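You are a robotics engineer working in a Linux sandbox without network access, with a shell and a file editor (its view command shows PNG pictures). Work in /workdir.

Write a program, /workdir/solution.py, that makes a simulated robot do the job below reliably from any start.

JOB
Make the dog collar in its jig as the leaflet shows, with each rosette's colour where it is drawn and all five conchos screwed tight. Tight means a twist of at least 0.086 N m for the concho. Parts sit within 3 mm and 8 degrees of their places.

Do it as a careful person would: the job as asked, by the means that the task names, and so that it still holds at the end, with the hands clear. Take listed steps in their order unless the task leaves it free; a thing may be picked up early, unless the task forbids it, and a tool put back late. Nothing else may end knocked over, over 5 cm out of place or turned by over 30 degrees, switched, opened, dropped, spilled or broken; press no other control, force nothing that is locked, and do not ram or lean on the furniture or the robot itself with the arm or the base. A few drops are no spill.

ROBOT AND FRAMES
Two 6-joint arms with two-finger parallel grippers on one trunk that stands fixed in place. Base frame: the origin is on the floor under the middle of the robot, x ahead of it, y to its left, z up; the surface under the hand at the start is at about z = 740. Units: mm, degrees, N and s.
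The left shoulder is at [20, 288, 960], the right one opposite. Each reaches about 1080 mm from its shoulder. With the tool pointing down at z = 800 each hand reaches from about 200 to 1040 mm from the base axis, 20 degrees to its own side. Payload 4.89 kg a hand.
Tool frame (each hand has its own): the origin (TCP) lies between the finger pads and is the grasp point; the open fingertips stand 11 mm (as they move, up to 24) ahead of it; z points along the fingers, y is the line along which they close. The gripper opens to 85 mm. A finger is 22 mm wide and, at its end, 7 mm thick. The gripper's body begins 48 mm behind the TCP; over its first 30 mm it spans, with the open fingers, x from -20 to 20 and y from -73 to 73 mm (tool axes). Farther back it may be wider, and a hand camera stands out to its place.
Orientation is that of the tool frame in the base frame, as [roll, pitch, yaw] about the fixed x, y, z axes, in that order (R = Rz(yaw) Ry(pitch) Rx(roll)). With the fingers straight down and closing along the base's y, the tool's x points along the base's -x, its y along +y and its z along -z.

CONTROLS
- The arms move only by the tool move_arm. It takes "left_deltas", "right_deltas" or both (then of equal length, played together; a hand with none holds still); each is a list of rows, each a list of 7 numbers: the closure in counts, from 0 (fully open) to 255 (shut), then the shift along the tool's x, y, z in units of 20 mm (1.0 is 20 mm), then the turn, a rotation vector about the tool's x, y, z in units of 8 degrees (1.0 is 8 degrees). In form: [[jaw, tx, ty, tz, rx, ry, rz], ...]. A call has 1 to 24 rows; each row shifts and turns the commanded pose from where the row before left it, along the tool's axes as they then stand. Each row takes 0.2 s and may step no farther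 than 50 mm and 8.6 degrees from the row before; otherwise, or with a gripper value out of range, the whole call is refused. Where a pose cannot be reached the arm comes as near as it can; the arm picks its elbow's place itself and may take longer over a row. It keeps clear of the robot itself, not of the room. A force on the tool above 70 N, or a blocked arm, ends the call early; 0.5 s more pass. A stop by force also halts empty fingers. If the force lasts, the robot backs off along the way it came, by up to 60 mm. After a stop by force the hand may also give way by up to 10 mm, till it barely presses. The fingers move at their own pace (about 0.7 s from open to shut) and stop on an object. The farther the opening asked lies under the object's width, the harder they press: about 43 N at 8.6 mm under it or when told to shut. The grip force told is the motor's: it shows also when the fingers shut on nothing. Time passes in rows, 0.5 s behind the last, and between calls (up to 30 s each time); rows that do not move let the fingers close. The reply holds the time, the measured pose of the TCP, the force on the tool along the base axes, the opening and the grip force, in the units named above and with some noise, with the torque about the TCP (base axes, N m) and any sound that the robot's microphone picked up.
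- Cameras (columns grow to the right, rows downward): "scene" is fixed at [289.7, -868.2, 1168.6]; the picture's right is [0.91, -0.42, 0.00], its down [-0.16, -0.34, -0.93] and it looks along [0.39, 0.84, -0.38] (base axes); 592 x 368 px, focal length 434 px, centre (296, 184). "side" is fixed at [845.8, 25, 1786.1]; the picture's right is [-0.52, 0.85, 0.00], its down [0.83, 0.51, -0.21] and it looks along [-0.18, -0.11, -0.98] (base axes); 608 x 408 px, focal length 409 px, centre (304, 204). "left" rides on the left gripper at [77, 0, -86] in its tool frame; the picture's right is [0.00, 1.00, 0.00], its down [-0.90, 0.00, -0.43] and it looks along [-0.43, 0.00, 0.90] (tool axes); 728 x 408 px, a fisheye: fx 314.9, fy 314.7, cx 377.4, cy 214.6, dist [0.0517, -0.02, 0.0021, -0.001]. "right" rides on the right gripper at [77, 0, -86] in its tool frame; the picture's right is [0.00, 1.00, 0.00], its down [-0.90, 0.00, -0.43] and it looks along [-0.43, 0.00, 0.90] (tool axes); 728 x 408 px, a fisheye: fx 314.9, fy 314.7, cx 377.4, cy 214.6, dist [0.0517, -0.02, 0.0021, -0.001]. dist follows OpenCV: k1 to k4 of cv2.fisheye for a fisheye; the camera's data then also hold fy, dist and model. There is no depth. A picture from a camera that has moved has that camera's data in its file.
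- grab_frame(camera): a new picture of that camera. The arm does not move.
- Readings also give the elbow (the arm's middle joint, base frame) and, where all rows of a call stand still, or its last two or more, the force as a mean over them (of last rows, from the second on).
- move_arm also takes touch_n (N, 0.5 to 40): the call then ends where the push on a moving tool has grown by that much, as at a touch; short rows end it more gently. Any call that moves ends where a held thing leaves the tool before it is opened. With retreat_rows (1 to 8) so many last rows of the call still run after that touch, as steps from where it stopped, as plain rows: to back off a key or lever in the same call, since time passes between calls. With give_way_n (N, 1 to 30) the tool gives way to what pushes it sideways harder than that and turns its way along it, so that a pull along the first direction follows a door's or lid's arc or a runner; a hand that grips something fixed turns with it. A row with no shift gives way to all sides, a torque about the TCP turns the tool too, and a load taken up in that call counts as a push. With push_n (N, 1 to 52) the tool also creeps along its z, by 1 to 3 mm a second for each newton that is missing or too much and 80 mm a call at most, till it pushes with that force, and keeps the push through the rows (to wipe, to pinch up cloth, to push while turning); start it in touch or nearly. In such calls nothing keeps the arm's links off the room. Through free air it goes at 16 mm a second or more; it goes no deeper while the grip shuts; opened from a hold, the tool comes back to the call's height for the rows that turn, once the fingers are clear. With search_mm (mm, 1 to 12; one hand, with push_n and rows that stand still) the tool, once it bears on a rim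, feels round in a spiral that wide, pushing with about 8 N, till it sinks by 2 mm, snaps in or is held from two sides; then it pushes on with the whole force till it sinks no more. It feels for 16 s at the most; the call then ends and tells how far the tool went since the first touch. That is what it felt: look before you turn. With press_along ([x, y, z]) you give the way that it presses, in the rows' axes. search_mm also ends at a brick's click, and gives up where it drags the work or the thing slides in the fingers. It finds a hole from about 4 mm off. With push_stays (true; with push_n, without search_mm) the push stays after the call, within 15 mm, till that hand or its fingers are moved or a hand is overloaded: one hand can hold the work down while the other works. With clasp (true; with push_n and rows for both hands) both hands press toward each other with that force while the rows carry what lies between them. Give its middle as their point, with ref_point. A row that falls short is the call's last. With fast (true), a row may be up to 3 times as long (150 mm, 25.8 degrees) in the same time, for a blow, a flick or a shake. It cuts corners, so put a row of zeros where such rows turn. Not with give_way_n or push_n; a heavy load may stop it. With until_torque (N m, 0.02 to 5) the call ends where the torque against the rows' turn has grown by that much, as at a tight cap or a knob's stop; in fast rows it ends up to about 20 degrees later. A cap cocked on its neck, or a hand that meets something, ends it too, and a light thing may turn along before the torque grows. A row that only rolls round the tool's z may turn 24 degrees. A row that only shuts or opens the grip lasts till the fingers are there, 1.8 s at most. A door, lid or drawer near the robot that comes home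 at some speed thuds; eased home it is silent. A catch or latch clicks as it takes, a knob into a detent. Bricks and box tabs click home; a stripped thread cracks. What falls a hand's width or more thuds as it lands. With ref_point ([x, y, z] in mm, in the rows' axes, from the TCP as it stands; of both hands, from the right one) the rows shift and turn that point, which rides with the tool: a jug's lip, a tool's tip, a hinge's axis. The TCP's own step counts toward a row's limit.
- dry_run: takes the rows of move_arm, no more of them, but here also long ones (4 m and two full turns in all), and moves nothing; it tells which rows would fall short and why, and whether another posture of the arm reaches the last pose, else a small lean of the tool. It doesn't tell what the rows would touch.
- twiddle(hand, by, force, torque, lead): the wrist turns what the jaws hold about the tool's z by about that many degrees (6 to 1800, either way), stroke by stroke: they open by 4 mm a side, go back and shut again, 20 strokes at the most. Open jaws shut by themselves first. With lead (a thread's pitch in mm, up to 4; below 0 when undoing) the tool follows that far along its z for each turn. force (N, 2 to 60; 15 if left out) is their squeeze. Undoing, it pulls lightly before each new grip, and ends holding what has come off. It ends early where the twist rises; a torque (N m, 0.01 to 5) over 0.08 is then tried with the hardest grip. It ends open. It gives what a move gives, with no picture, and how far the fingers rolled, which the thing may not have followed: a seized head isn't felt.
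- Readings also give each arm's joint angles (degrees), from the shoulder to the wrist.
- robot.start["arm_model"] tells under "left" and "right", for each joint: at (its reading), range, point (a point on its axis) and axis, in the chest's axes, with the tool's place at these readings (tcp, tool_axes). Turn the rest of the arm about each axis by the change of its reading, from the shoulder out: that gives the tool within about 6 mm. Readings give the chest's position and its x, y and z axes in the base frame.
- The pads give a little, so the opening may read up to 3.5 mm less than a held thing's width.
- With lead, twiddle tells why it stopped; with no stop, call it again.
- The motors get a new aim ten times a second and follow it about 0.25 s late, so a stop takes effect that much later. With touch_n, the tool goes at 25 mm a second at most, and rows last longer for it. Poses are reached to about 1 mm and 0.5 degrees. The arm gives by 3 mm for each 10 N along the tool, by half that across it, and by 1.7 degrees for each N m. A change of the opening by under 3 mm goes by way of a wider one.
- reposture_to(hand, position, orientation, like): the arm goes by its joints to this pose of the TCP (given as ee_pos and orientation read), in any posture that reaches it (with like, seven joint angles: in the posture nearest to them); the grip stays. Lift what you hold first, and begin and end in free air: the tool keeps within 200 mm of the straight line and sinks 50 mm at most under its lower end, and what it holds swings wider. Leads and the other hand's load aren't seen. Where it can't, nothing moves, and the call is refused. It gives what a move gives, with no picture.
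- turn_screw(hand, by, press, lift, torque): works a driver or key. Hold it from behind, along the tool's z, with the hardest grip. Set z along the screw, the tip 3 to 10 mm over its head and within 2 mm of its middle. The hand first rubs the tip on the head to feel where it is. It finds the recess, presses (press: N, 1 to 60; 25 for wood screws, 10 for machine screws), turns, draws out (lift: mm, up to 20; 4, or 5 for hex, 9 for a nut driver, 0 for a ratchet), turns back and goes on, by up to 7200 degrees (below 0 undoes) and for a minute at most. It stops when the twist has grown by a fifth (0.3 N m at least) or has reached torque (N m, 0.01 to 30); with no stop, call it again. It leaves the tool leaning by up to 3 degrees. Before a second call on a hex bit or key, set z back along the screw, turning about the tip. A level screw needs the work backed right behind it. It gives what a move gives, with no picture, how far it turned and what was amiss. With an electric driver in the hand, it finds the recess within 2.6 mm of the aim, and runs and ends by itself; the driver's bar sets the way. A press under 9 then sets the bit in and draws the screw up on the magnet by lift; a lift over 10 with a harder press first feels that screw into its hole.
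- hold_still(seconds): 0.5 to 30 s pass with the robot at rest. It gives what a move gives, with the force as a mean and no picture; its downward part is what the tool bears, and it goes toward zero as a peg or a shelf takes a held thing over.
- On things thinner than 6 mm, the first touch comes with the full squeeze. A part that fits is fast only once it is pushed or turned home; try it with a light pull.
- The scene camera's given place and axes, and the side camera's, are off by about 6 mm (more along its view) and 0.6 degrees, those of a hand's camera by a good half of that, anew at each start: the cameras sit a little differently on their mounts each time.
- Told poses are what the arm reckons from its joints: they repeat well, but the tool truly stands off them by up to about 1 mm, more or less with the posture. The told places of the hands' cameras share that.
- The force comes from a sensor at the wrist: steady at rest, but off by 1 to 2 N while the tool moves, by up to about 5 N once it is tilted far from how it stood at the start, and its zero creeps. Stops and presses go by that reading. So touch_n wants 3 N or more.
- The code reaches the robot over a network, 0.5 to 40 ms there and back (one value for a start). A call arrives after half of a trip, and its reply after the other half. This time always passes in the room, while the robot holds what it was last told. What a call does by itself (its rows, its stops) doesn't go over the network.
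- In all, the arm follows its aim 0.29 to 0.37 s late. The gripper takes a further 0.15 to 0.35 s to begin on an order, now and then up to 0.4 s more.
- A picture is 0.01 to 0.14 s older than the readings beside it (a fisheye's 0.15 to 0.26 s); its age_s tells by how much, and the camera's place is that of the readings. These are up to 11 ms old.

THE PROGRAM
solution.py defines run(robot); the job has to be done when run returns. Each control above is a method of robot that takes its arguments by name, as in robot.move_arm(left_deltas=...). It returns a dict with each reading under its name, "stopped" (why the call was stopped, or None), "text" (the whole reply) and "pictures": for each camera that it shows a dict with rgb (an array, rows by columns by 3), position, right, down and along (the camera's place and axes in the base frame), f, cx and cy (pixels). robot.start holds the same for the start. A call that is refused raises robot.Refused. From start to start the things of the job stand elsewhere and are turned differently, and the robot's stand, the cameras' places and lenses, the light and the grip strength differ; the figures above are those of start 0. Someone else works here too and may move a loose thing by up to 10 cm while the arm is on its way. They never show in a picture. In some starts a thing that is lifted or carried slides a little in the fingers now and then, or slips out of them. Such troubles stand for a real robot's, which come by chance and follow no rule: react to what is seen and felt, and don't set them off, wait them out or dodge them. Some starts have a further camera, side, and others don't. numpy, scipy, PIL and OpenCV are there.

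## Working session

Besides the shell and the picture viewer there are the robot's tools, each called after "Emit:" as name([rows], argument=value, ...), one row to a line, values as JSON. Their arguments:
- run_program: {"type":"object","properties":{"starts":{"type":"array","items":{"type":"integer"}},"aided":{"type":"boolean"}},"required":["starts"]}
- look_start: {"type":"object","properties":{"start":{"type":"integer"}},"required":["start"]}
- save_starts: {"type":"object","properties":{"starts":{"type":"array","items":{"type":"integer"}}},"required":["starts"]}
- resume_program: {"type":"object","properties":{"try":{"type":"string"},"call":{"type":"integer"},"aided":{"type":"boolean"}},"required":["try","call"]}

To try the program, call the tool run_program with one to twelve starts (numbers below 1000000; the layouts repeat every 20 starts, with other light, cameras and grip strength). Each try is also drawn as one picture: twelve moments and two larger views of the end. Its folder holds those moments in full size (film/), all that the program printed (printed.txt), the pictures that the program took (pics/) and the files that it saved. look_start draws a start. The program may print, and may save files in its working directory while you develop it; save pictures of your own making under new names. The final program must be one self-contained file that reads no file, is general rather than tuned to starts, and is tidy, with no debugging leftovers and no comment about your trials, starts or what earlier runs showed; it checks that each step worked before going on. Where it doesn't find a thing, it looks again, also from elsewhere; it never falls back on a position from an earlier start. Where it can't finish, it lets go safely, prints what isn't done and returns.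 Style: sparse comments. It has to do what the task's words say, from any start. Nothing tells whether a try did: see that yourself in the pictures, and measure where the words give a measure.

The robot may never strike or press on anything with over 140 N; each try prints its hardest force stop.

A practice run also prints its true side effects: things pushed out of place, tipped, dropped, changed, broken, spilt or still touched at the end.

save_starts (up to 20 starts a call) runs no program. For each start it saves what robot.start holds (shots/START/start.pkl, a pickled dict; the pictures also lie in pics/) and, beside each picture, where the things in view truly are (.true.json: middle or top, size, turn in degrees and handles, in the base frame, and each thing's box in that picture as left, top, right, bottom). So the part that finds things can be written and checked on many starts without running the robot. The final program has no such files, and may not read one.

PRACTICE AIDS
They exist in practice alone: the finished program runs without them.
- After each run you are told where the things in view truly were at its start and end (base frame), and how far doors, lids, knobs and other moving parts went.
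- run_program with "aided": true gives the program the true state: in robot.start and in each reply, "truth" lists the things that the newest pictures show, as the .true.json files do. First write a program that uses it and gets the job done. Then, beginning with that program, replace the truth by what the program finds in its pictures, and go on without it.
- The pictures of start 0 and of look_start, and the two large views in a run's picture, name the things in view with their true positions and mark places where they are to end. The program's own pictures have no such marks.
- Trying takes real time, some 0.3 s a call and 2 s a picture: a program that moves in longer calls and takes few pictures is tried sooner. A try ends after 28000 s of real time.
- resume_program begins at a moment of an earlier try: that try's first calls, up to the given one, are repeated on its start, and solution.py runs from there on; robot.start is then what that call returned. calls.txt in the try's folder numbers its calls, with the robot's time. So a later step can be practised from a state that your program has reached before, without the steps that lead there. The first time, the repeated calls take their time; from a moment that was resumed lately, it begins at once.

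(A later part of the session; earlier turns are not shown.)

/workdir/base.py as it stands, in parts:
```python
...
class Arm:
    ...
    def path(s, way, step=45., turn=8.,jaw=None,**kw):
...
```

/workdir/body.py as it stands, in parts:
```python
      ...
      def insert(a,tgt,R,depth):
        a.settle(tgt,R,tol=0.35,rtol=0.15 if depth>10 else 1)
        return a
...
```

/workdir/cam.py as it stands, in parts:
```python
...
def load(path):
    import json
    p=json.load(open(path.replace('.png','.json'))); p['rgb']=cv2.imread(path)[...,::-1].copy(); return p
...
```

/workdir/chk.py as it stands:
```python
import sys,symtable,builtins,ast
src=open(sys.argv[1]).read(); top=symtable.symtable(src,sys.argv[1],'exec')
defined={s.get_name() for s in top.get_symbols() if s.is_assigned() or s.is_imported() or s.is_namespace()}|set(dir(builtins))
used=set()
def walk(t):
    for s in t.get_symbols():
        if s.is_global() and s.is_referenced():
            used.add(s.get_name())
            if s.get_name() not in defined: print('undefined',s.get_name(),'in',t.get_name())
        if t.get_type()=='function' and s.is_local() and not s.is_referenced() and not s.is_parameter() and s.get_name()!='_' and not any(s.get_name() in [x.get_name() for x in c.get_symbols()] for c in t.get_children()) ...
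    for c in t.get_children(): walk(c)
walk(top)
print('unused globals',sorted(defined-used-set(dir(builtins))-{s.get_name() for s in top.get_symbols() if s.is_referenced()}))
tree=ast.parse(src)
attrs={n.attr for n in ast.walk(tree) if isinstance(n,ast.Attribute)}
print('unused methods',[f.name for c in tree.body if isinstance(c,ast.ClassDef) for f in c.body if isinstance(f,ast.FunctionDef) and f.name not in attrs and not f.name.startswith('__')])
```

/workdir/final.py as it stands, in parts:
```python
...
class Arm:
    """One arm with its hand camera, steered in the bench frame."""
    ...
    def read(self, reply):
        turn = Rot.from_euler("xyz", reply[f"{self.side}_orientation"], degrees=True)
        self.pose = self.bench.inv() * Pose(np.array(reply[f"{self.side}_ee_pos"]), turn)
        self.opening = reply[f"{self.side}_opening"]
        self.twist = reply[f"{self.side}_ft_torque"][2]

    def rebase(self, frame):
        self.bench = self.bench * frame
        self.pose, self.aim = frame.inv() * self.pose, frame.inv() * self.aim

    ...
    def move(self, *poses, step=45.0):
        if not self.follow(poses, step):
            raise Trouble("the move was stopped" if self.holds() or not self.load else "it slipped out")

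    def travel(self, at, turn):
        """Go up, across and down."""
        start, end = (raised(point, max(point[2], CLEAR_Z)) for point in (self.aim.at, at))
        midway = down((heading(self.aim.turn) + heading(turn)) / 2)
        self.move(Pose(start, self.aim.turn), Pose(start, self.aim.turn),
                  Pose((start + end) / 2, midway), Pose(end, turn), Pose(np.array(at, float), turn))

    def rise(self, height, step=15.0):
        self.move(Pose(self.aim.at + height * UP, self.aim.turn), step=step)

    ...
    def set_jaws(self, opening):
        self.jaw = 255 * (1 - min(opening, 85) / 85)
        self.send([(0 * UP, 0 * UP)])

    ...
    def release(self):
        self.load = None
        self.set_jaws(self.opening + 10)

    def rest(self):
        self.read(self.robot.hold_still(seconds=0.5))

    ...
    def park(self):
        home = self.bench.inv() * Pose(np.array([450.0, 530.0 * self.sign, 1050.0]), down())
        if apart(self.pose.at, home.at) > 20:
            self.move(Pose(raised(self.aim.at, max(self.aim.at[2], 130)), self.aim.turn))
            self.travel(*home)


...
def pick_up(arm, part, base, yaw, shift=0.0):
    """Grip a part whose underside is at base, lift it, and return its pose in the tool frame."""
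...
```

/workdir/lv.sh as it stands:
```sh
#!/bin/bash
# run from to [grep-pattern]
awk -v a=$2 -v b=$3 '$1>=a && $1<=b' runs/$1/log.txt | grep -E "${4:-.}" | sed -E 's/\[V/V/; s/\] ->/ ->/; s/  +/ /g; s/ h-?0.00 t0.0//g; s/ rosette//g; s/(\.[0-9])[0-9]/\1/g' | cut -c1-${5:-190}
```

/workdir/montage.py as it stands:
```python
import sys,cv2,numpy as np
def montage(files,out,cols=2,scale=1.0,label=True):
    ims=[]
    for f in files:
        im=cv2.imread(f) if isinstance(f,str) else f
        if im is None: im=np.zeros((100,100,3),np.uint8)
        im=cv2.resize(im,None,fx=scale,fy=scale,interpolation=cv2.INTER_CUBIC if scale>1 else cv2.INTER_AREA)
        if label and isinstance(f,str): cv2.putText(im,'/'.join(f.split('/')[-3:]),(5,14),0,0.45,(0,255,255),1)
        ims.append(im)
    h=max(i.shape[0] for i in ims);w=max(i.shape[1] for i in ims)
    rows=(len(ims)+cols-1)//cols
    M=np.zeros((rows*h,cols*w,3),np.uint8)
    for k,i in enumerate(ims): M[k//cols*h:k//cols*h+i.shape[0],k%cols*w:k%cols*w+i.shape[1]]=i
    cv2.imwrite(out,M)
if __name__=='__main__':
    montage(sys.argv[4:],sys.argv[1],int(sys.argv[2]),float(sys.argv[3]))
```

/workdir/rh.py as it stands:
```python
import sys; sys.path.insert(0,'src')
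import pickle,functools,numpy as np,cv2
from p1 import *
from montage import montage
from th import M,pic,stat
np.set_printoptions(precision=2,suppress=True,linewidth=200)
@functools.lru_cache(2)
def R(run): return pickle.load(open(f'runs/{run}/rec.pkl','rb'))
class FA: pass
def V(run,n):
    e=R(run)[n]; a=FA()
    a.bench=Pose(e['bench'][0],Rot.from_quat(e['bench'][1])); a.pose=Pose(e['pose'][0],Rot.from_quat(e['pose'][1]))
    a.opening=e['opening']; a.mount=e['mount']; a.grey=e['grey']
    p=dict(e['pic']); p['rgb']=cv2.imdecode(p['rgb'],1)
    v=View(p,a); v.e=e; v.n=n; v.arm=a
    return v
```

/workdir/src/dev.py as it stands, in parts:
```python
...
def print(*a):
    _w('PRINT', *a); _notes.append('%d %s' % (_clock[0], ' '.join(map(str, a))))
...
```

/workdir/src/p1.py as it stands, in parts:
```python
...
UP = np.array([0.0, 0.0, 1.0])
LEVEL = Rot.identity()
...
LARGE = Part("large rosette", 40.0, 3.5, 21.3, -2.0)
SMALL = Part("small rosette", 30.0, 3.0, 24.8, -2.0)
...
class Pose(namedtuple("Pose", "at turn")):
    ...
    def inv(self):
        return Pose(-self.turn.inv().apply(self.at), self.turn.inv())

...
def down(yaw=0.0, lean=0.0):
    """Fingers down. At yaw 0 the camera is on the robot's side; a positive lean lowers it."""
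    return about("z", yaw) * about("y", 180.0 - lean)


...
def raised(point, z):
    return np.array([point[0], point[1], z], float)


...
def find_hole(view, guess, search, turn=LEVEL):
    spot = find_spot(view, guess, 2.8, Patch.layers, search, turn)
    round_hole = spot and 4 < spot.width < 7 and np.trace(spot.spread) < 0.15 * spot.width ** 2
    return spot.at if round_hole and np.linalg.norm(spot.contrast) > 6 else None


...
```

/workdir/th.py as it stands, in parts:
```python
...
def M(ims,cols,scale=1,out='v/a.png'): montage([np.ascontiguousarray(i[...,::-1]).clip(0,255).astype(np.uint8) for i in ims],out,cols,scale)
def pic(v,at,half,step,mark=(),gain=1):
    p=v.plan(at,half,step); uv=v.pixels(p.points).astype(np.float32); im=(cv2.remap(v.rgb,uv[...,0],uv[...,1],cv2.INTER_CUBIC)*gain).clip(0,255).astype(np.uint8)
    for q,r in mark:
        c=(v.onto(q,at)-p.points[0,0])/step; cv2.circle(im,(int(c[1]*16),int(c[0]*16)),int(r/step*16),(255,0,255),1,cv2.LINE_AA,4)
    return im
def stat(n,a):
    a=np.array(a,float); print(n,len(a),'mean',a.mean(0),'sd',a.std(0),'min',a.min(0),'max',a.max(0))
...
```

```bash
cd /workdir && grep -n "V52\b" runs/017_start107/log.txt | cut -c1-20; n=$(grep -n "V52\b" runs/017_start107/log.txt | head -1 | cut -d: -f1); sed -n "$((n-8)),$((n+12))p" runs/017_start107/log.txt | cut -c1-250
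python3 - <<'E'
from rh import *
run='017_start107'
ims=[]
for n in (47,48,52,56):
    v=V(run,n); print(n,v.e['by'],v.tool.at,v.opening)
    ims.append(cv2.resize(v.rgb[150:408,230:530],None,fx=2,fy=2,interpolation=cv2.INTER_CUBIC))
M(ims,2)
E
```

```text
136: 426.5 find_post
137: 426.5 fit_roset
138: 426.5 fit_roset
 401.4 rosette_on_post [V49 large rosette teal [0 56.00]] -> True
 401.4 add_rosette [. large rosette teal 56.00 0] -> None
 401.4 > add_rosette [. large rosette cream 112.00 0]
 415.4 fit_rosette [[V50 V51] large rosette cream P([112.54, 328.95, 10.0] h-0.00 t0.0)] -> P([114.53, 329.66, 11.17] h0.15 t0.7)
 419.9   lower True 29.5 P([114.79, 329.9, 30.2] h-14.75 t0.1) 50.5
 423.0   closed 38.4
 423.0 pick_up [left large rosette P([114.53, 329.66, 9.0] h0.15 t0.0) -14.85 0] -> P([0.21, -0.0, 21.1] h-15.10 t0.4)
 426.5 TRUTH large[74,92,49] y-90 t1
 426.5 find_post [V52 [  0.  112.   33.2] 4.50] -> [ -0.1 112.   33.2]
 426.5 fit_rosette [[V52] large rosette cream P([73.58, 92.04, 49.35] h-0.15 t0.4) 3.00] -> None
 426.5 fit_rosette [[V52] large rosette cream P([73.58, 92.04, 49.35] h-0.15 t0.4) 0.30] -> P([75.54, 91.43, 45.75] h1.47 t5.0)
 432.5   settle [-0.2 -0.  -0.3] 0.07
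 434.6   lower False 49.2 P([-2.3, 112.41, 53.9] h-16.65 t0.1) 38.4
 435.8 thread [left P([-1.83, -0.07, 24.7] h-16.72 t0.1) P([-0.1, 112.0, 33.2] h-0.00 t0.0) 8.70 2.50] -> True
 439.9 TRUTH large[-3,113,32] y-90 t43
 439.9 find_post [V53 [  0.  112.   33.2] 5] -> [ -3.9 112.6  33.2]
 439.9 rosette_on_post [V53 large rosette cream [0 112.00]] -> True
 439.9 add_rosette [. large rosette cream 112.00 0] -> None
 439.9 > add_rosette [. small rosette teal -112.00 0]
 452.2 fit_rosette [[V54 V55] small rosette teal P([-31.73, -331.09, 10.0] h-0.00 t0.0)] -> P([-30.68, -330.24, 11.02] h-0.21 t0.7)
 456.7   lower True 30.6 P([-30.5, -330.31, 29.9] h14.83 t0.1) 40.3
47 ['g', 'add_rosette', 'fetch_rosette', 'look_aslant'] [  39.17 -262.78   74.4 ] 50.2
48 ['add_rosette', 'place_rosette', 'sight_post', 'look_down_on'] [74.83 36.04 68.6 ] 38.4
52 ['add_rosette', 'place_rosette', 'sight_post', 'look_down_on'] [73.78 91.94 68.7 ] 38.4
56 ['add_rosette', 'place_rosette', 'sight_post', 'look_down_on'] [ 74.99 -92.26  69.  ] 28.9
```

View /workdir/v/a.png

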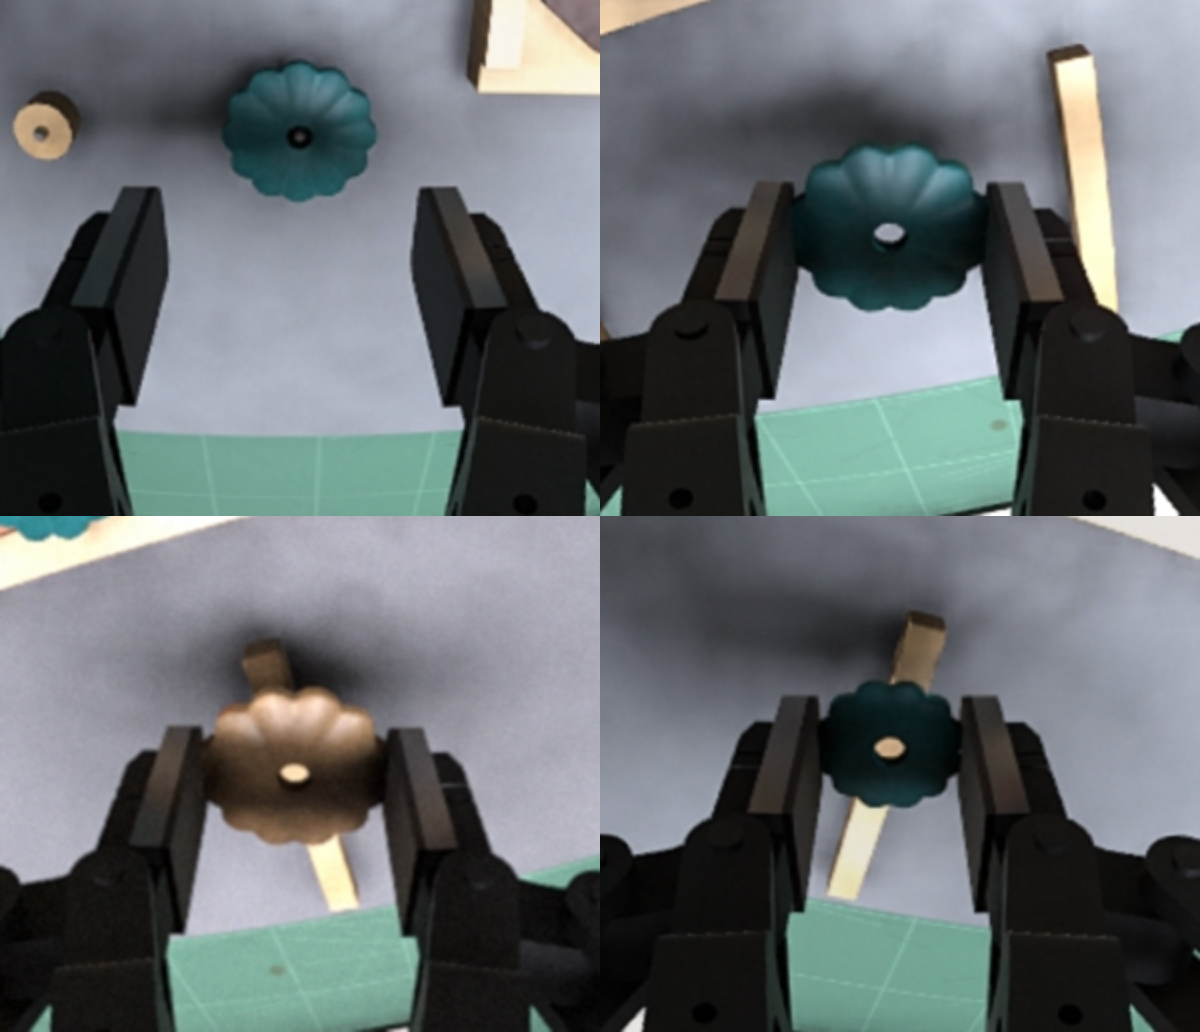

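```bash
cd /workdir && cat > held.py <<'E'
import re,glob,numpy as np
from rh import *
P=r'P\(\[([^\]]*)\] h([-\d.]+) t([-\d.]+)\)'
def pose(m,k): return np.array(eval('['+m.group(k)+']')),float(m.group(k+1)),float(m.group(k+2))
def held_cases(runs):
    for run in runs:
        L=open(f'runs/{run}/log.txt').read().split('\n')
        for i,l in enumerate(L):
            m=re.search(r'fit_rosette \[\[V(\d+)\] (large|small) rosette (\w+) '+P+r' 3.00\] -> (None|'+P+')',l)
            if m:
                tr=[x for x in L[max(0,i-3):i] if 'TRUTH' in x]
                yield run,int(m.group(1)),LARGE if m.group(2)=='large' else SMALL,m.group(3),pose(m,4),None if m.group(7)=='None' else pose(m,8),tr[-1].split('TRUTH')[1] if tr else ''
RUNS=[r.split('/')[1] for r in sorted(glob.glob('runs/01[47]_*'))]
if __name__=='__main__':
    D=[];H=[]
    for run,n,part,col,p,f,tr in held_cases(RUNS):
        v=V(run,n); top=p[0]+[0,0,part.thick/2]
        h=find_hole(v,top-[0,0,0.8],6)
        d=None if f is None else f[0]-p[0]
        hd=None if h is None else v.tool.turn.inv().apply(h-top)[:2]
        if d is not None: D.append(np.r_[d,f[2]])
        if hd is not None: H.append(hd)
        if d is None or np.linalg.norm(d)>1 or f[2]>3 or hd is None or np.linalg.norm(hd-[0.3,0])>1: print(run,n,part.name[0],col,d,f and f[2],hd,p[0].round(),tr[:40])
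    stat('fit',D); stat('hole',H)
E
python3 held.py 2>&1 | tail -60
```

```text
014_start0 69 s red [ 0.65 -0.39  0.02] 6.9 [-0.24  0.04] [ 76. -20.  49.]  small[76,-19,50] y-83 t4
014_start1 40 l teal [-0.29 -0.2   0.01] 0.8 [ 1.32 -0.08] [ 75. -36.  50.]  large[75,-36,50] y-90 t1
014_start10 68 s red [ 1.18 -0.18 -0.88] 0.2 [-0.19  0.14] [75. 36. 49.]  small[75,36,50] y-92 t4
014_start3 36 l cream [-0.23  0.46 -0.06] 1.2 None [  76. -131.   50.]  large[76,-131,50] y-90 t1
014_start3 52 l cream [ 0.12  0.21 -0.13] 0.8 None [74. 92. 50.]  large[74,93,50] y-91 t1
014_start4 44 l cream [ 0.28 -0.18 -0.03] 0.4 None [ 74. -20.  50.]  large[75,-19,50] y-90 t1
014_start4 52 l cream [-0.07  0.13 -0.13] 1.6 None [74. 92. 50.]  large[75,93,50] y-90 t1
014_start4 60 s red [ 0.35 -0.03  0.03] 4.3 [-0.14  0.15] [ 74. -76.  48.]  small[75,-76,48] y-90 t1
017_start105 44 l cream [ 0.11 -0.12  0.01] 1.0 [-0.78 -0.02] [ 75. -19.  50.]  large[76,-19,50] y-90 t0
017_start105 48 l teal [0.1  0.05 0.11] 0.7 [-0.74  0.07] [75. 36. 50.]  large[75,36,50] y-90 t0
017_start105 52 l cream [-0.18  0.03 -0.03] 1.7 None [74. 92. 50.]  large[75,92,50] y-89 t1
017_start106 63 l cream [-1.95  1.11 -0.11] 11.8 [3.85 0.51] [74. 92. 50.]  large[75,92,47] y-89 t17
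017_start107 36 l cream [-0.2  -0.02 -0.04] 1.2 [1.3 0.3] [ 75. -92.  50.]  large[75,-92,50] y-90 t1
017_start107 52 l cream None None [1.21 0.08] [74. 92. 49.]  large[74,92,49] y-90 t1
017_start109 36 l cream [-0.06  0.05  0.02] 2.6 None [ 73. -92.  51.]  large[74,-92,51] y-105 t1
017_start109 56 s teal [ 0.73  0.09 -0.73] 0.4 [0.37 0.03] [ 74. -92.  49.]  small[75,-92,49] y-90 t0
017_start109 64 s red [-0.76  0.39  0.03] 1.2 [1.3 0.1] [ 74. -21.  49.]  small[74,-21,49] y-66 t3
017_start111 40 l teal [ 0.48 -0.06 -1.  ] 0.7 [ 1.05 -0.19] [ 74. -76.  51.]  large[75,-76,51] y-90 t1
017_start111 48 l teal [ 0.79  0.28 -1.78] 0.2 [1.42 0.06] [74. 76. 50.]  large[74,76,50] y-90 t0
017_start111 56 s teal [-0.45  0.14 -0.63] 0.0 [1.43 0.01] [  74. -133.   50.]  small[73,-132,51] y-93 t3
017_start111 64 s red None None [ 0.51 -0.15] [ 75. -19.  48.]  small[75,-19,49] y-90 t1
017_start111 72 s teal [ 0.99 -0.45 -2.87] 3.0 [ 1.32 -0.11] [75. 92. 48.]  small[75,92,48] y-90 t0
017_start114 36 l cream [-0.22 -0.09 -0.01] 0.7 None [ 75. -92.  50.]  large[75,-92,50] y-90 t0
017_start114 44 l cream [ 0.05 -0.21 -0.41] 0.1 None [ 74. -20.  51.]  large[75,-20,51] y-90 t1
017_start114 52 l cream [ 0.07 -0.01 -0.03] 0.7 [-0.78 -0.3 ] [ 74. 132.  51.]  large[75,132,51] y-91 t0
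017_start115 44 l cream [-0.31  0.05 -0.2 ] 0.5 None [75. 20. 49.]  large[75,20,49] y-90 t1
017_start115 56 s teal [-0.03  0.02 -0.86] 0.3 [1.36 0.04] [ 74. -92.  49.]  small[74,-92,49] y-90 t1
017_start115 64 s red [-0.76 -0.17 -0.03] 1.8 [ 1.39 -0.01] [75. 20. 50.]  small[75,20,49] y-90 t1
017_start119 73 s red [ 0.51  0.3  -0.01] 3.1 [-0.04  0.09] [74. 20. 50.]  small[75,20,50] y-97 t1
fit 193 mean [ 0.08  0.03 -0.1   1.13] sd [0.36 0.17 0.29 1.16] min [-1.95 -0.45 -2.87  0.  ] max [ 1.18  1.11  0.14 11.8 ]
hole 186 mean [0.68 0.04] sd [0.49 0.14] min [-0.78 -0.34] max [3.85 0.69]
```

```bash
cd /workdir && ./lv.sh 017_start106 400 900 "SLIP|PRINT|TRUTH|pick_up|lower|fit_ros|thread|closed" 170 | head -64
```

```text
 402.4 fit_rosette [V53 V54] large cream P([112.6, 330.4, 10.0]) -> P([114.3, 330.3, 10.9] h0.5 t1.0)
 407.0 lower True 29.5 P([114.4, 330.7, 29.4] h-14.2 t0.1) 49.9
 410.3 closed 38.4
 410.3 pick_up [left large P([114.3, 330.3, 9.0] h0.5 t0.0) -14.4 0 -> P([0.0, -0.0, 20.4] h-14.8 t0.1)
 414.2 TRUTH large[74,-19,50] y-90 t1
 414.2 fit_rosette [V55] large cream P([73.9, -19.0, 49.6] h0.1 t0.2) 3.0 -> P([73.5, -19.0, 49.6] h-0.0 t1.0)
 422.8 lower True 44.9 P([0.5, 0.0, 45.0] h-14.7 t0.1) 38.4
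 424.1 thread [left P([0.4, -0.0, 20.4] h-14.6 t0.1) P([-0.1, 0.1, 33.2]) 8.7 2.5 -> True
 427.9 TRUTH large[1,0,23] y-89 t0
 441.4 fit_rosette [V57 V58] large teal P([37.8, -261.8, 10.0]) -> P([39.3, -260.2, 11.7] h-0.1 t0.8)
 446.1 lower True 29.5 P([38.9, -260.4, 29.4] h14.6 t0.2) 49.9
 449.2 closed 38.4
 449.2 pick_up [right large P([39.3, -260.2, 9.0] h-0.1 t0.0) 14.8 0 -> P([-0.5, 0.0, 20.4] h14.7 t0.2)
 453.1 TRUTH large[75,76,50] y-90 t0
 453.1 fit_rosette [V59] large teal P([74.3, 75.8, 50.1] h-0.1 t0.1) 3.0 -> P([74.8, 75.9, 50.1] h-0.1 t0.2)
 459.5 lower True 44.9 P([-0.8, 55.1, 44.8] h14.9 t0.4) 38.4
 460.8 thread [right P([-1.0, 0.0, 20.4] h14.7 t0.2) P([0.3, 55.6, 33.2]) 8.7 2.5 -> True
 464.6 TRUTH large[0,56,23] y-91 t0
 478.6 fit_rosette [V61 V62] large cream P([20.0, 264.8, 10.0]) -> P([18.0, 263.9, 7.5] h9.0 t17.4)
 483.4 lower True 28.8 P([18.4, 264.4, 29.1] h-5.8 t0.1) 50.4
 485.8 closed 37.2
 485.8 pick_up [left large P([18.0, 263.9, 8.2] h9.0 t0.0) -6.0 0 -> P([0.2, -0.0, 20.9] h-14.8 t0.2)
 489.3 TRUTH large[75,92,47] y-89 t17
 489.3 fit_rosette [V63] large cream P([74.2, 91.9, 49.9] h0.0 t0.4) 3.0 -> P([72.2, 93.0, 49.8] h3.9 t11.8)
 494.7 lower False 44.7 P([6.3, 110.2, 57.7] h-18.6 t11.7) 17.3
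 496.5 lower False 44.7 P([7.7, 111.0, 61.7] h-18.6 t11.6) 12.7
 496.5 PRINT large 5 (cream): it slipped out
 502.3 TRUTH face [0,2,18] y-90 t0 inlay[0,2,20] y-90 t0 large[0,2,23] y-90 t0 large[-1,58,23] y-92 t0 large[0,-54,23] y-101 t0 large[14,121,27] y-80 t31
 551.5 fit_rosette [V73 V74] large cream P([19.3, 124.5, 10.0]) -> P([13.3, 121.3, 25.9] h10.4 t27.6)
 558.2 lower True 47.2 P([13.6, 121.4, 47.2] h85.7 t0.1) 50.4
 560.1 PRINT large 5 (cream): the large is not in the fingers
 567.6 TRUTH face [10,1,18] y-91 t0 inlay[10,1,20] y-91 t0 large[11,1,23] y-91 t0 large[11,58,23] y-92 t0 large[9,-111,23] y-89 t0 large[10,-55,23] y-102 t0 large[33,121,
 611.3 fit_rosette [V84 V85] large cream P([-8.7, -202.5, 10.0]) -> None
 624.5 fit_rosette [V86 V87] large cream P([-1.3, 200.5, 10.0]) -> None
 631.6 fit_rosette [V88 V89] large cream P([36.6, 125.5, 10.0]) -> P([33.4, 121.0, 19.0] h3.0 t13.9)
 637.8 lower True 40.3 P([33.2, 120.4, 42.0] h77.9 t0.0) 49.9
 643.5 PRINT large 5 (cream): the large is not in the fingers
 651.5 TRUTH face [21,-2,18] y-92 t0 inlay[22,-2,20] y-92 t0 large[23,-2,23] y-92 t0 large[25,54,23] y-94 t0 large[18,-114,23] y-91 t0 large[20,-58,23] y-103 t0 large[46,
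 694.4 fit_rosette [V99 V100] large cream P([-1.3, -205.0, 10.0]) -> None
 707.4 fit_rosette [V101 V102] large cream P([51.2, 121.2, 10.0]) -> P([46.2, 117.5, 19.0] h1.5 t13.0)
 713.6 lower True 40.3 P([45.9, 117.8, 42.2] h76.4 t0.1) 50.4
 715.1 PRINT large 5 (cream): the large is not in the fingers
 722.4 TRUTH face [29,-5,18] y-93 t0 inlay[29,-5,20] y-93 t0 large[29,-5,23] y-92 t0 large[31,52,23] y-92 t0 large[24,-117,23] y-89 t0 large[26,-61,23] y-104 t0 large[76,
 765.1 fit_rosette [V112 V113] large cream P([1.7, -207.3, 10.0]) -> None
 778.5 fit_rosette [V114 V115] large cream P([73.3, 108.4, 10.0]) -> None
 785.5 fit_rosette [V116 V117] large cream P([53.8, 190.5, 10.0]) -> None
 798.4 fit_rosette [V118 V119] large cream P([37.0, -105.4, 10.0]) -> None
 861.3 fit_rosette [V134 V135] large cream P([16.9, 111.8, 10.0]) -> None
 874.1 fit_rosette [V136 V137] large cream P([2.6, -209.6, 10.0]) -> None
 881.1 fit_rosette [V138 V139] large cream P([-182.3, -268.6, 10.0]) -> None
 888.3 fit_rosette [V140 V141] large cream P([-182.2, -28.0, 10.0]) -> None
 896.8 fit_rosette [V142 V143] large cream P([-183.3, -506.6, 10.0]) -> None
```

```bash
cd /workdir && for r in runs/016_*; do echo $r; grep -E "FAULT|TRUTH" $r/log.txt | grep -A3 FAULT | grep -oE "FAULT drop [a-z]+ [a-z]* ?P\(\[[^]]*\]|(large|small|face |inlay|conch)\[[^]]*\] y-?[0-9]+ t([1-9][0-9]+)" | sed 's/\.[0-9]*//g' | tr '\n' ';' | cut -c1-500; echo; done; python3 - <<'E'
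import json,glob
f=glob.glob('/workdir/shots/0/pics/*side.true.json')[0]
t=json.load(open(f)); 
print(t.keys() if isinstance(t,dict) else len(t))
T=t['things'] if isinstance(t,dict) else t
seen=set()
for x in T:
    if x['name'] not in seen: seen.add(x['name']); print(json.dumps(x)[:300])
E
```

```text
runs/016_start11
FAULT drop face strap P([-0, 0, 61];FAULT drop large rosette P([69, 34, 75];large[49,-74,7] y-55 t17;

runs/016_start13
FAULT drop face strap P([22, 0, 67];

runs/016_start5
FAULT drop face strap P([22, -0, 67];FAULT drop inlay strip P([11, -0, 74];

runs/016_start6
FAULT drop inlay strip P([1, -0, 62];inlay[16,0,20] y-90 t157;inlay[19,0,19] y-90 t162;inlay[21,0,19] y-90 t164;

runs/016_start7
FAULT drop face strap P([0, 0, 61];face [12,0,26] y-90 t40;face [11,0,30] y-90 t90;

runs/016_start9
FAULT drop face strap P([22, 0, 67];

dict_keys(['time_s', 'things'])
{"name": "face strap", "centre": [720.0, -45.0, 764.0], "size": [290.0, 28.0, 4.0], "yaw": -90.0, "tilt": 0, "foot_top_z": [762.0, 765.0], "box": [257, 198, 360, 267]}
{"name": "inlay strip", "centre": [780.0, -45.0, 763.0], "size": [276.0, 15.0, 2.0], "yaw": -90.0, "tilt": 0, "foot_top_z": [762.0, 764.0], "box": [248, 221, 343, 284]}
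{"name": "large rosette", "centre": [750.0, 285.0, 763.0], "size": [40.0, 40.0, 4.0], "yaw": -90.0, "tilt": 0, "foot_top_z": [761.0, 764.0], "box": [408, 305, 425, 321]}
{"name": "small rosette", "centre": [605.0, -305.0, 762.0], "size": [30.0, 30.0, 3.0], "yaw": -90.0, "tilt": 0, "foot_top_z": [761.0, 764.0], "box": [241, 139, 253, 150]}
{"name": "concho", "centre": [837.0, 43.0, 745.0], "size": [22.0, 22.0, 10.0], "yaw": 65.0, "tilt": 0, "foot_top_z": [740.0, 749.0], "box": [309, 286, 317, 295]}
```

```bash
cd /workdir && cat build.sh && cp solution.py keep_sol.py && cat final.py > solution.py && cat >> solution.py <<'E'


def run(robot):
    L, R = Arm(robot, "left"), Arm(robot, "right")
    for a in (L, R):
        a.rebase(a.bench.inv() * Pose(np.array([435.0, 55.0, 752.0]), LEVEL))
    R.park()
    L.set_jaws(32)
    L.travel([-109, 342, 75], down())
    for lean in (0, -5, -10, -15):
        shift, turn = L.pose.inv() * Pose(np.array([-109, 342, 13.6]), down(0, lean))
        r = robot.dry_run(left_deltas=[[100, *map(float, shift / 20), *map(float, turn.as_rotvec(degrees=True) / 8)]])
        print(lean, {k: v for k, v in r.items() if k != "pictures" and not k.startswith(("left", "right", "chest", "text"))}, r["text"][:400] if lean > -6 else r["text"][:100])
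    for k, (part, at) in enumerate(((LARGE, (115, 330)), (SMALL, (-30, 260)))):
        pick_up(L, part, Pose(raised(at, 9), LEVEL), 15)
        L.travel([60, 100, 200], down(90))
        L.move(Pose(np.array([60, 100, 200.0]), down(90, 45)), Pose(np.array([60, 100, 200.0]), down(90, 90)))
        if k == 0:
            R.travel([60, -150, 200], down(-90))
            R.move(Pose(np.array([60, -150, 200.0]), down(-90, 45)), Pose(np.array([60, -120, 230.0]), down(-90, 65)))
        print(L.pose.at, L.pose.turn.apply(UP), R.pose.turn.apply(UP))
        L.rest()
        robot.grab_frame(camera="right")
        L.move(Pose(np.array([60, 100, 200.0]), down(90, 45)), Pose(np.array([60, 100, 200.0]), down(90)))
        L.travel([100, 190 - 60 * k, 30], down())
        L.release()
        L.rise(40)
E
python3 - <<'E'
import sys; sys.path.insert(0,'/workdir/src')
from p1 import *
print(down(90,90).apply(UP), down(-90,65).apply(UP), down(90,-90).apply(UP))
E
```

```text
#!/bin/bash
cd /workdir; cat src/p1.py src/p2.py > final.py; python3 chk.py final.py | grep -v "mean in find_bar\|in calibrate\|\['run'\]\|methods \[\]"
if [ "$1" = final ]; then cp final.py solution.py; else cat final.py src/dev.py $1 > solution.py; fi
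python3 -c "import solution" && wc -l final.py
[2.22044605e-16 1.00000000e+00 2.22044605e-16] [ 1.66533454e-16 -9.06307787e-01 -4.22618262e-01] [-2.22044605e-16 -1.00000000e+00 -2.22044605e-16]
```

```bash
cd /workdir && python3 - <<'E'
s=open('solution.py').read()
i=s.rindex('def run(robot):')
t=s[i:].replace('down(90','down(XX').replace('down(-90','down(90').replace('down(XX','down(-90').replace('[60, -120, 230.0]','[60, 20, 200.0]').replace('down(90, 65)','down(90, 70)')
open('solution.py','w').write(s[:i]+t)
E
tail -16 solution.py | head -9
```

```text
        r = robot.dry_run(left_deltas=[[100, *map(float, shift / 20), *map(float, turn.as_rotvec(degrees=True) / 8)]])
        print(lean, {k: v for k, v in r.items() if k != "pictures" and not k.startswith(("left", "right", "chest", "text"))}, r["text"][:400] if lean > -6 else r["text"][:100])
    for k, (part, at) in enumerate(((LARGE, (115, 330)), (SMALL, (-30, 260)))):
        pick_up(L, part, Pose(raised(at, 9), LEVEL), 15)
        L.travel([60, 100, 200], down(-90))
        L.move(Pose(np.array([60, 100, 200.0]), down(-90, 45)), Pose(np.array([60, 100, 200.0]), down(-90, 90)))
        if k == 0:
            R.travel([60, -150, 200], down(90))
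            R.move(Pose(np.array([60, -150, 200.0]), down(90, 45)), Pose(np.array([60, 20, 200.0]), down(90, 70)))
```

Emit:
run_program(starts=[117], aided=true)

```text
start 117: the program ran to its end; ended at 67 s after 36 calls; force stops 0; side effects: none; picture: runs/018_start117/film.png
truly, at the start (base frame, mm): face strap middle [520.0, 55.0, 764.0], turned -90.0 degrees; inlay strip middle [580.0, 55.0, 763.0], turned -90.0 degrees; large rosette middle [550.0, 385.0, 763.0], turned -90.0 degrees; large rosette middle [475.0, -205.0, 763.0], turned -90.0 degrees; large rosette middle [405.0, 385.0, 763.0], turned -90.0 degrees; large rosette middle [475.0, -275.0, 763.0], turned -90.0 degrees; large rosette middle [475.0, 315.0, 763.0], turned -90.0 degrees; small rosette middle [405.0, -205.0, 762.0], turned -90.0 degrees; small rosette middle [405.0, 315.0, 762.0], turned -90.0 degrees; small rosette middle [550.0, -275.0, 762.0], turned -90.0 degrees; small rosette middle [475.0, 385.0, 762.0], turned -90.0 degrees; small rosette middle [405.0, -275.0, 762.0], turned -90.0 degrees; concho middle [327.0, 397.0, 745.0], turned 20.0 degrees; concho middle [637.0, 27.0, 745.0], turned -135.0 degrees; concho middle [672.0, 171.0, 745.0], turned -141.0 degrees; concho middle [589.0, -128.0, 757.0], turned -172.0 degrees
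truly, at the end (base frame, mm): face strap middle [520.0, 50.0, 764.0], turned -90.0 degrees; inlay strip middle [580.0, 55.0, 763.0], turned -90.0 degrees; large rosette middle [534.0, 244.0, 754.0], turned -108.0 degrees; large rosette middle [475.0, -205.0, 763.0], turned -90.0 degrees; large rosette middle [405.0, 385.0, 763.0], turned -90.0 degrees; large rosette middle [475.0, -275.0, 763.0], turned -90.0 degrees; large rosette middle [475.0, 315.0, 763.0], turned -90.0 degrees; small rosette middle [405.0, -205.0, 762.0], turned -90.0 degrees; small rosette middle [542.0, 181.0, 761.0], turned -107.0 degrees; small rosette middle [550.0, -275.0, 762.0], turned -90.0 degrees; small rosette middle [475.0, 385.0, 762.0], turned -90.0 degrees; small rosette middle [405.0, -275.0, 762.0], turned -90.0 degrees; concho middle [327.0, 397.0, 745.0], turned 20.0 degrees; concho middle [637.0, 27.0, 745.0], turned -135.0 degrees; concho middle [672.0, 171.0, 745.0], turned -141.0 degrees; concho middle [589.0, -128.0, 757.0], turned -172.0 degrees
ry row is in reach': '', 'truth': [{'name': 'face strap', 'centre': [520.0, 55.0, 764.0], 'size': [290.0, 28.0, 4.0], 'yaw': -90.0, 'tilt': 0, 'foot_top_z': [762.0, 765.0]}, {'name': 'inlay strip', 'centre': [580.0, 55.0, 763.0], 'size': [276.0, 15.0, 2.0], 'yaw': -90.0, 'tilt': 0, 'foot_top_z': [762.0, 764.0]}, {'name': 'large rosette', 'centre': [550.0, 385.0, 763.0], 'size': [40.0, 40.0, 4.0], 'yaw': -90.0, 'tilt': 0, 'foot_top_z': [761.0, 764.0]}, {'name': 'large rosette', 'centre': [475.0, -205.0, 763.0], 'size': [40.0, 40.0, 4.0], 'yaw': -90.0, 'tilt': 0, 'foot_top_z': [761.0, 764.0]}, {'name': 'large rosette', 'centre': [405.0, 385.0, 763.0], 'size': [40.0, 40.0, 4.0], 'yaw': -90.0, 'tilt': 0, 'foot_top_z': [761.0, 764.0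]}, {'name': 'large rosette', 'centre': [475.0, -275.0, 763.0], 'size': [40.0, 40.0, 4.0], 'yaw': -90.0, 'tilt': 0, 'foot_top_z': [761.0, 764.0]}, {'name': 'large rosette', 'centre': [475.0, 315.0, 763.0], 'size': [40.0, 40.0, 4.0], 'yaw': -90.0, 'tilt': 0, 'foot_top_z': [761.0, 764.0]}, {'name': 'small rosette', 'centre': [405.0, -205.0, 762.0], 'size': [30.0, 30.0, 3.0], 'yaw': -90.0, 'tilt': 0, 'foot_top_z': [761.0, 764.0]}, {'name': 'small rosette', 'centre': [405.0, 315.0, 762.0], 'size': [30.0, 30.0, 3.0], 'yaw': -90.0, 'tilt': 0, 'foot_top_z': [761.0, 764.0]}, {'name': 'small rosette', 'centre': [550.0, -275.0, 762.0], 'size': [30.0, 30.0, 3.0], 'yaw': -90.0, 'tilt': 0, 'foot_top_z': [761.0, 764.0]}, {'name': 'small rosette', 'centre': [475.0, 385.0, 762.0], 'size': [30.0, 30.0, 3.0], 'yaw': -90.0, 'tilt': 0, 'foot_top_z': [761.0, 764.0]}, {'name': 'small rosette', 'centre': [405.0, -275.0, 762.0], 'size': [30.0, 30.0, 3.0], 'yaw': -90.0, 'tilt': 0, 'foot_top_z': [761.0, 764.0]}, {'name': 'concho', 'centre': [327.0, 397.0, 745.0], 'size': [22.0, 22.0, 10.0], 'yaw': 20.0, 'tilt': 0, 'foot_top_z': [740.0, 749.0]}, {'name': 'concho', 'centre': [637.0, 27.0, 745.0], 'size': [22.0, 22.0, 10.0], 'yaw': -135.0, 'tilt': 0, 'foot_top_z': [740.0, 749.0]}, {'name': 'concho', 'centre': [672.0, 171.0, 745.0], 'size': [22.0, 22.0, 10.0], 'yaw': -141.0, 'tilt': 0, 'foot_top_z': [740.0, 749.0]}, {'name': 'concho', 'centre': [589.0, -128.0, 757.0], 'size': [22.0, 22.0, 10.0], 'yaw': -172.0, 'tilt': 0, 'foot_top_z': [752.0, 761.0]}]} every row is in reach
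[ 60.8  99.8 200.1] [ 0.00521449 -0.99973059 -0.0226174 ] [-0.00119803  0.93728438 -0.34856355]
[ 60.4  99.4 199.5] [ 0.00518436 -0.99981749 -0.01838774] [-0.00119803  0.93728438 -0.34856355]
```

```bash
cd /workdir && python3 - <<'E'
import re
for l in open('runs/018_start117/printed.txt'):
    print(re.sub(r"'truth': \[.*\]\}",'',l)[:600].rstrip())
E
ls runs/018_start117/pics | head; python3 - <<'E'
import cv2,glob,numpy as np
fs=sorted(glob.glob('/workdir/runs/018_start117/pics/*right*.png'))[-2:]
cv2.imwrite('/workdir/v/a.png',np.hstack([cv2.resize(cv2.imread(f)[120:380,230:520],None,fx=2,fy=2,interpolation=cv2.INTER_CUBIC) for f in fs]))
E
```

```text
0 {'stopped': None,  left hand would fall short: row 1 (row 1: the arm would meet the robot's body; short by 24.0 mm and 0.0 degrees; no clear posture reaches the last pose from here; it does with the tool turned by [-11.0, 11.0, 0.0] degrees about the base axes)
-5 {'stopped': None, 'every row is in reach': '',  every row is in reach
-10 {'stopped': None, 'every row is in reach': '',  every row is in reach
-15 {'stopped': None, 'every row is in reach': '',  every row is in reach
[ 60.8  99.8 200.1] [ 0.00521449 -0.99973059 -0.0226174 ] [-0.00119803  0.93728438 -0.34856355]
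[ 60.4  99.4 199.5] [ 0.00518436 -0.99981749 -0.01838774] [-0.00119803  0.93728438 -0.34856355]
000_left.json
000_left.png
000_right.json
000_right.png
000_scene.json
000_scene.png
000_side.json
000_side.png
023_right.json
023_right.png
```

View /workdir/v/a.png

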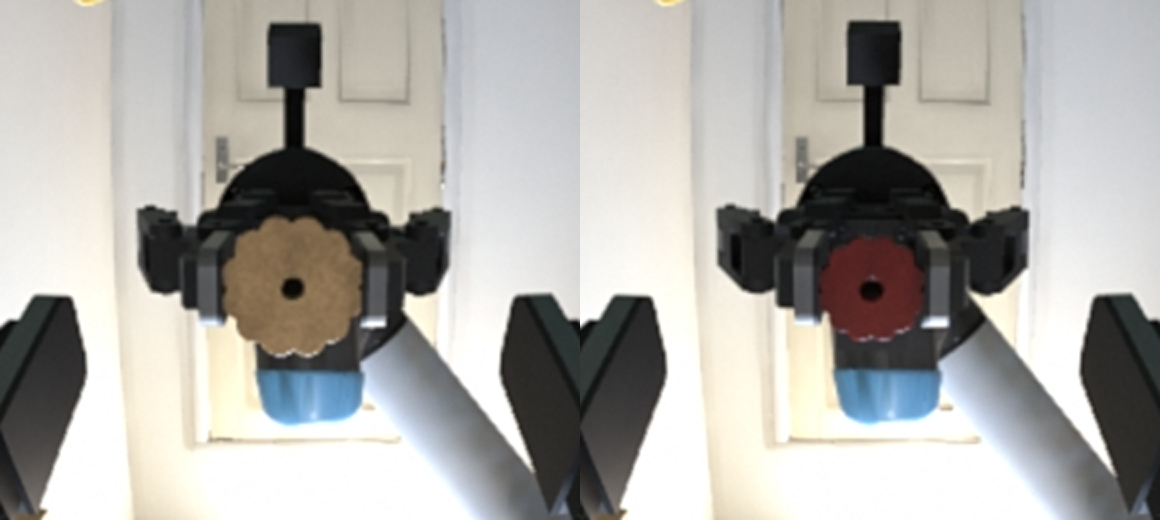

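```bash
cd /workdir && ./lv.sh 017_start119 150 260 "fit_strip|find_bar|PRINT|TRUTH|measure_posts" 150 | head -24; python3 - <<'E'
from rh import *
run='017_start119'
ims=[]
for n in (29,30,34):
    v=V(run,n); ims.append(pic(v,np.array([145,0,11.]),(25,175),0.35))
M(ims,1)
E
```

```text
 162.0 TRUTH face [22,0,48] y-90 t0
 178.3 TRUTH face [1,0,18] y-90 t0
 178.3 find_bar V26 [-10. 0. 13.] 100 . 28.0 290.0 0.0 -> P([2.0, -6.0, 13.0])
 178.3 fit_strip V26 face strap P([2.0, -6.0, 13.0]) -> P([0.2, -0.6, 19.8] h0.1 t0.0)
 187.5 measure_posts [left -90 -> P([0.1, -0.6, 0.0] h0.2 t0.0)
 192.2 find_bar V29 [110. 0. 13.] 100 . 15.0 276.0 0.0 -> P([142.0, 2.0, 13.0])
 192.2 fit_strip V29 inlay strip P([142.0, 2.0, 13.0]) -> None
 195.7 find_bar V30 [110. 0. 13.] 100 . 15.0 276.0 0.0 -> P([142.0, 2.0, 13.0])
 195.7 fit_strip V30 inlay strip P([142.0, 2.0, 13.0]) -> None
 199.6 find_bar V31 [-10. 0. 13.] 100 . 15.0 276.0 0.0 -> P([-36.0, 38.0, 13.0])
 199.6 fit_strip V31 inlay strip P([-36.0, 38.0, 13.0]) -> None
 203.4 find_bar V32 [ 70. 120. 13.] 100 . 15.0 276.0 0.0 -> P([34.0, 28.0, 13.0])
 203.4 fit_strip V32 inlay strip P([34.0, 28.0, 13.0]) -> None
 207.7 find_bar V33 [ 70. -120. 13.] 100 . 15.0 276.0 0.0 -> P([34.0, -28.0, 13.0])
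 207.7 fit_strip V33 inlay strip P([34.0, -28.0, 13.0]) -> None
 211.6 find_bar V34 [180. 0. 13.] 100 . 15.0 276.0 0.0 -> P([148.0, -2.0, 13.0])
 211.6 fit_strip V34 inlay strip P([148.0, -2.0, 13.0]) -> None
 216.1 find_bar V35 [-90. 0. 13.] 100 . 15.0 276.0 0.0 -> P([-76.0, 90.0, 13.0])
 216.1 fit_strip V35 inlay strip P([-76.0, 90.0, 13.0]) -> None
 216.1 PRINT the inlay strip: the inlay strip was not found
 227.2 measure_posts [left -90 -> P([0.2, -0.7, 0.0] h0.1 t0.0)
 231.9 find_bar V38 [110. 0. 13.] 100 . 15.0 276.0 0.0 -> P([142.0, 0.0, 13.0])
 231.9 fit_strip V38 inlay strip P([142.0, 0.0, 13.0]) -> P([144.0, 0.1, 11.1] h0.0 t0.0)
 245.0 TRUTH inlay[22,0,47] y-90 t0
```

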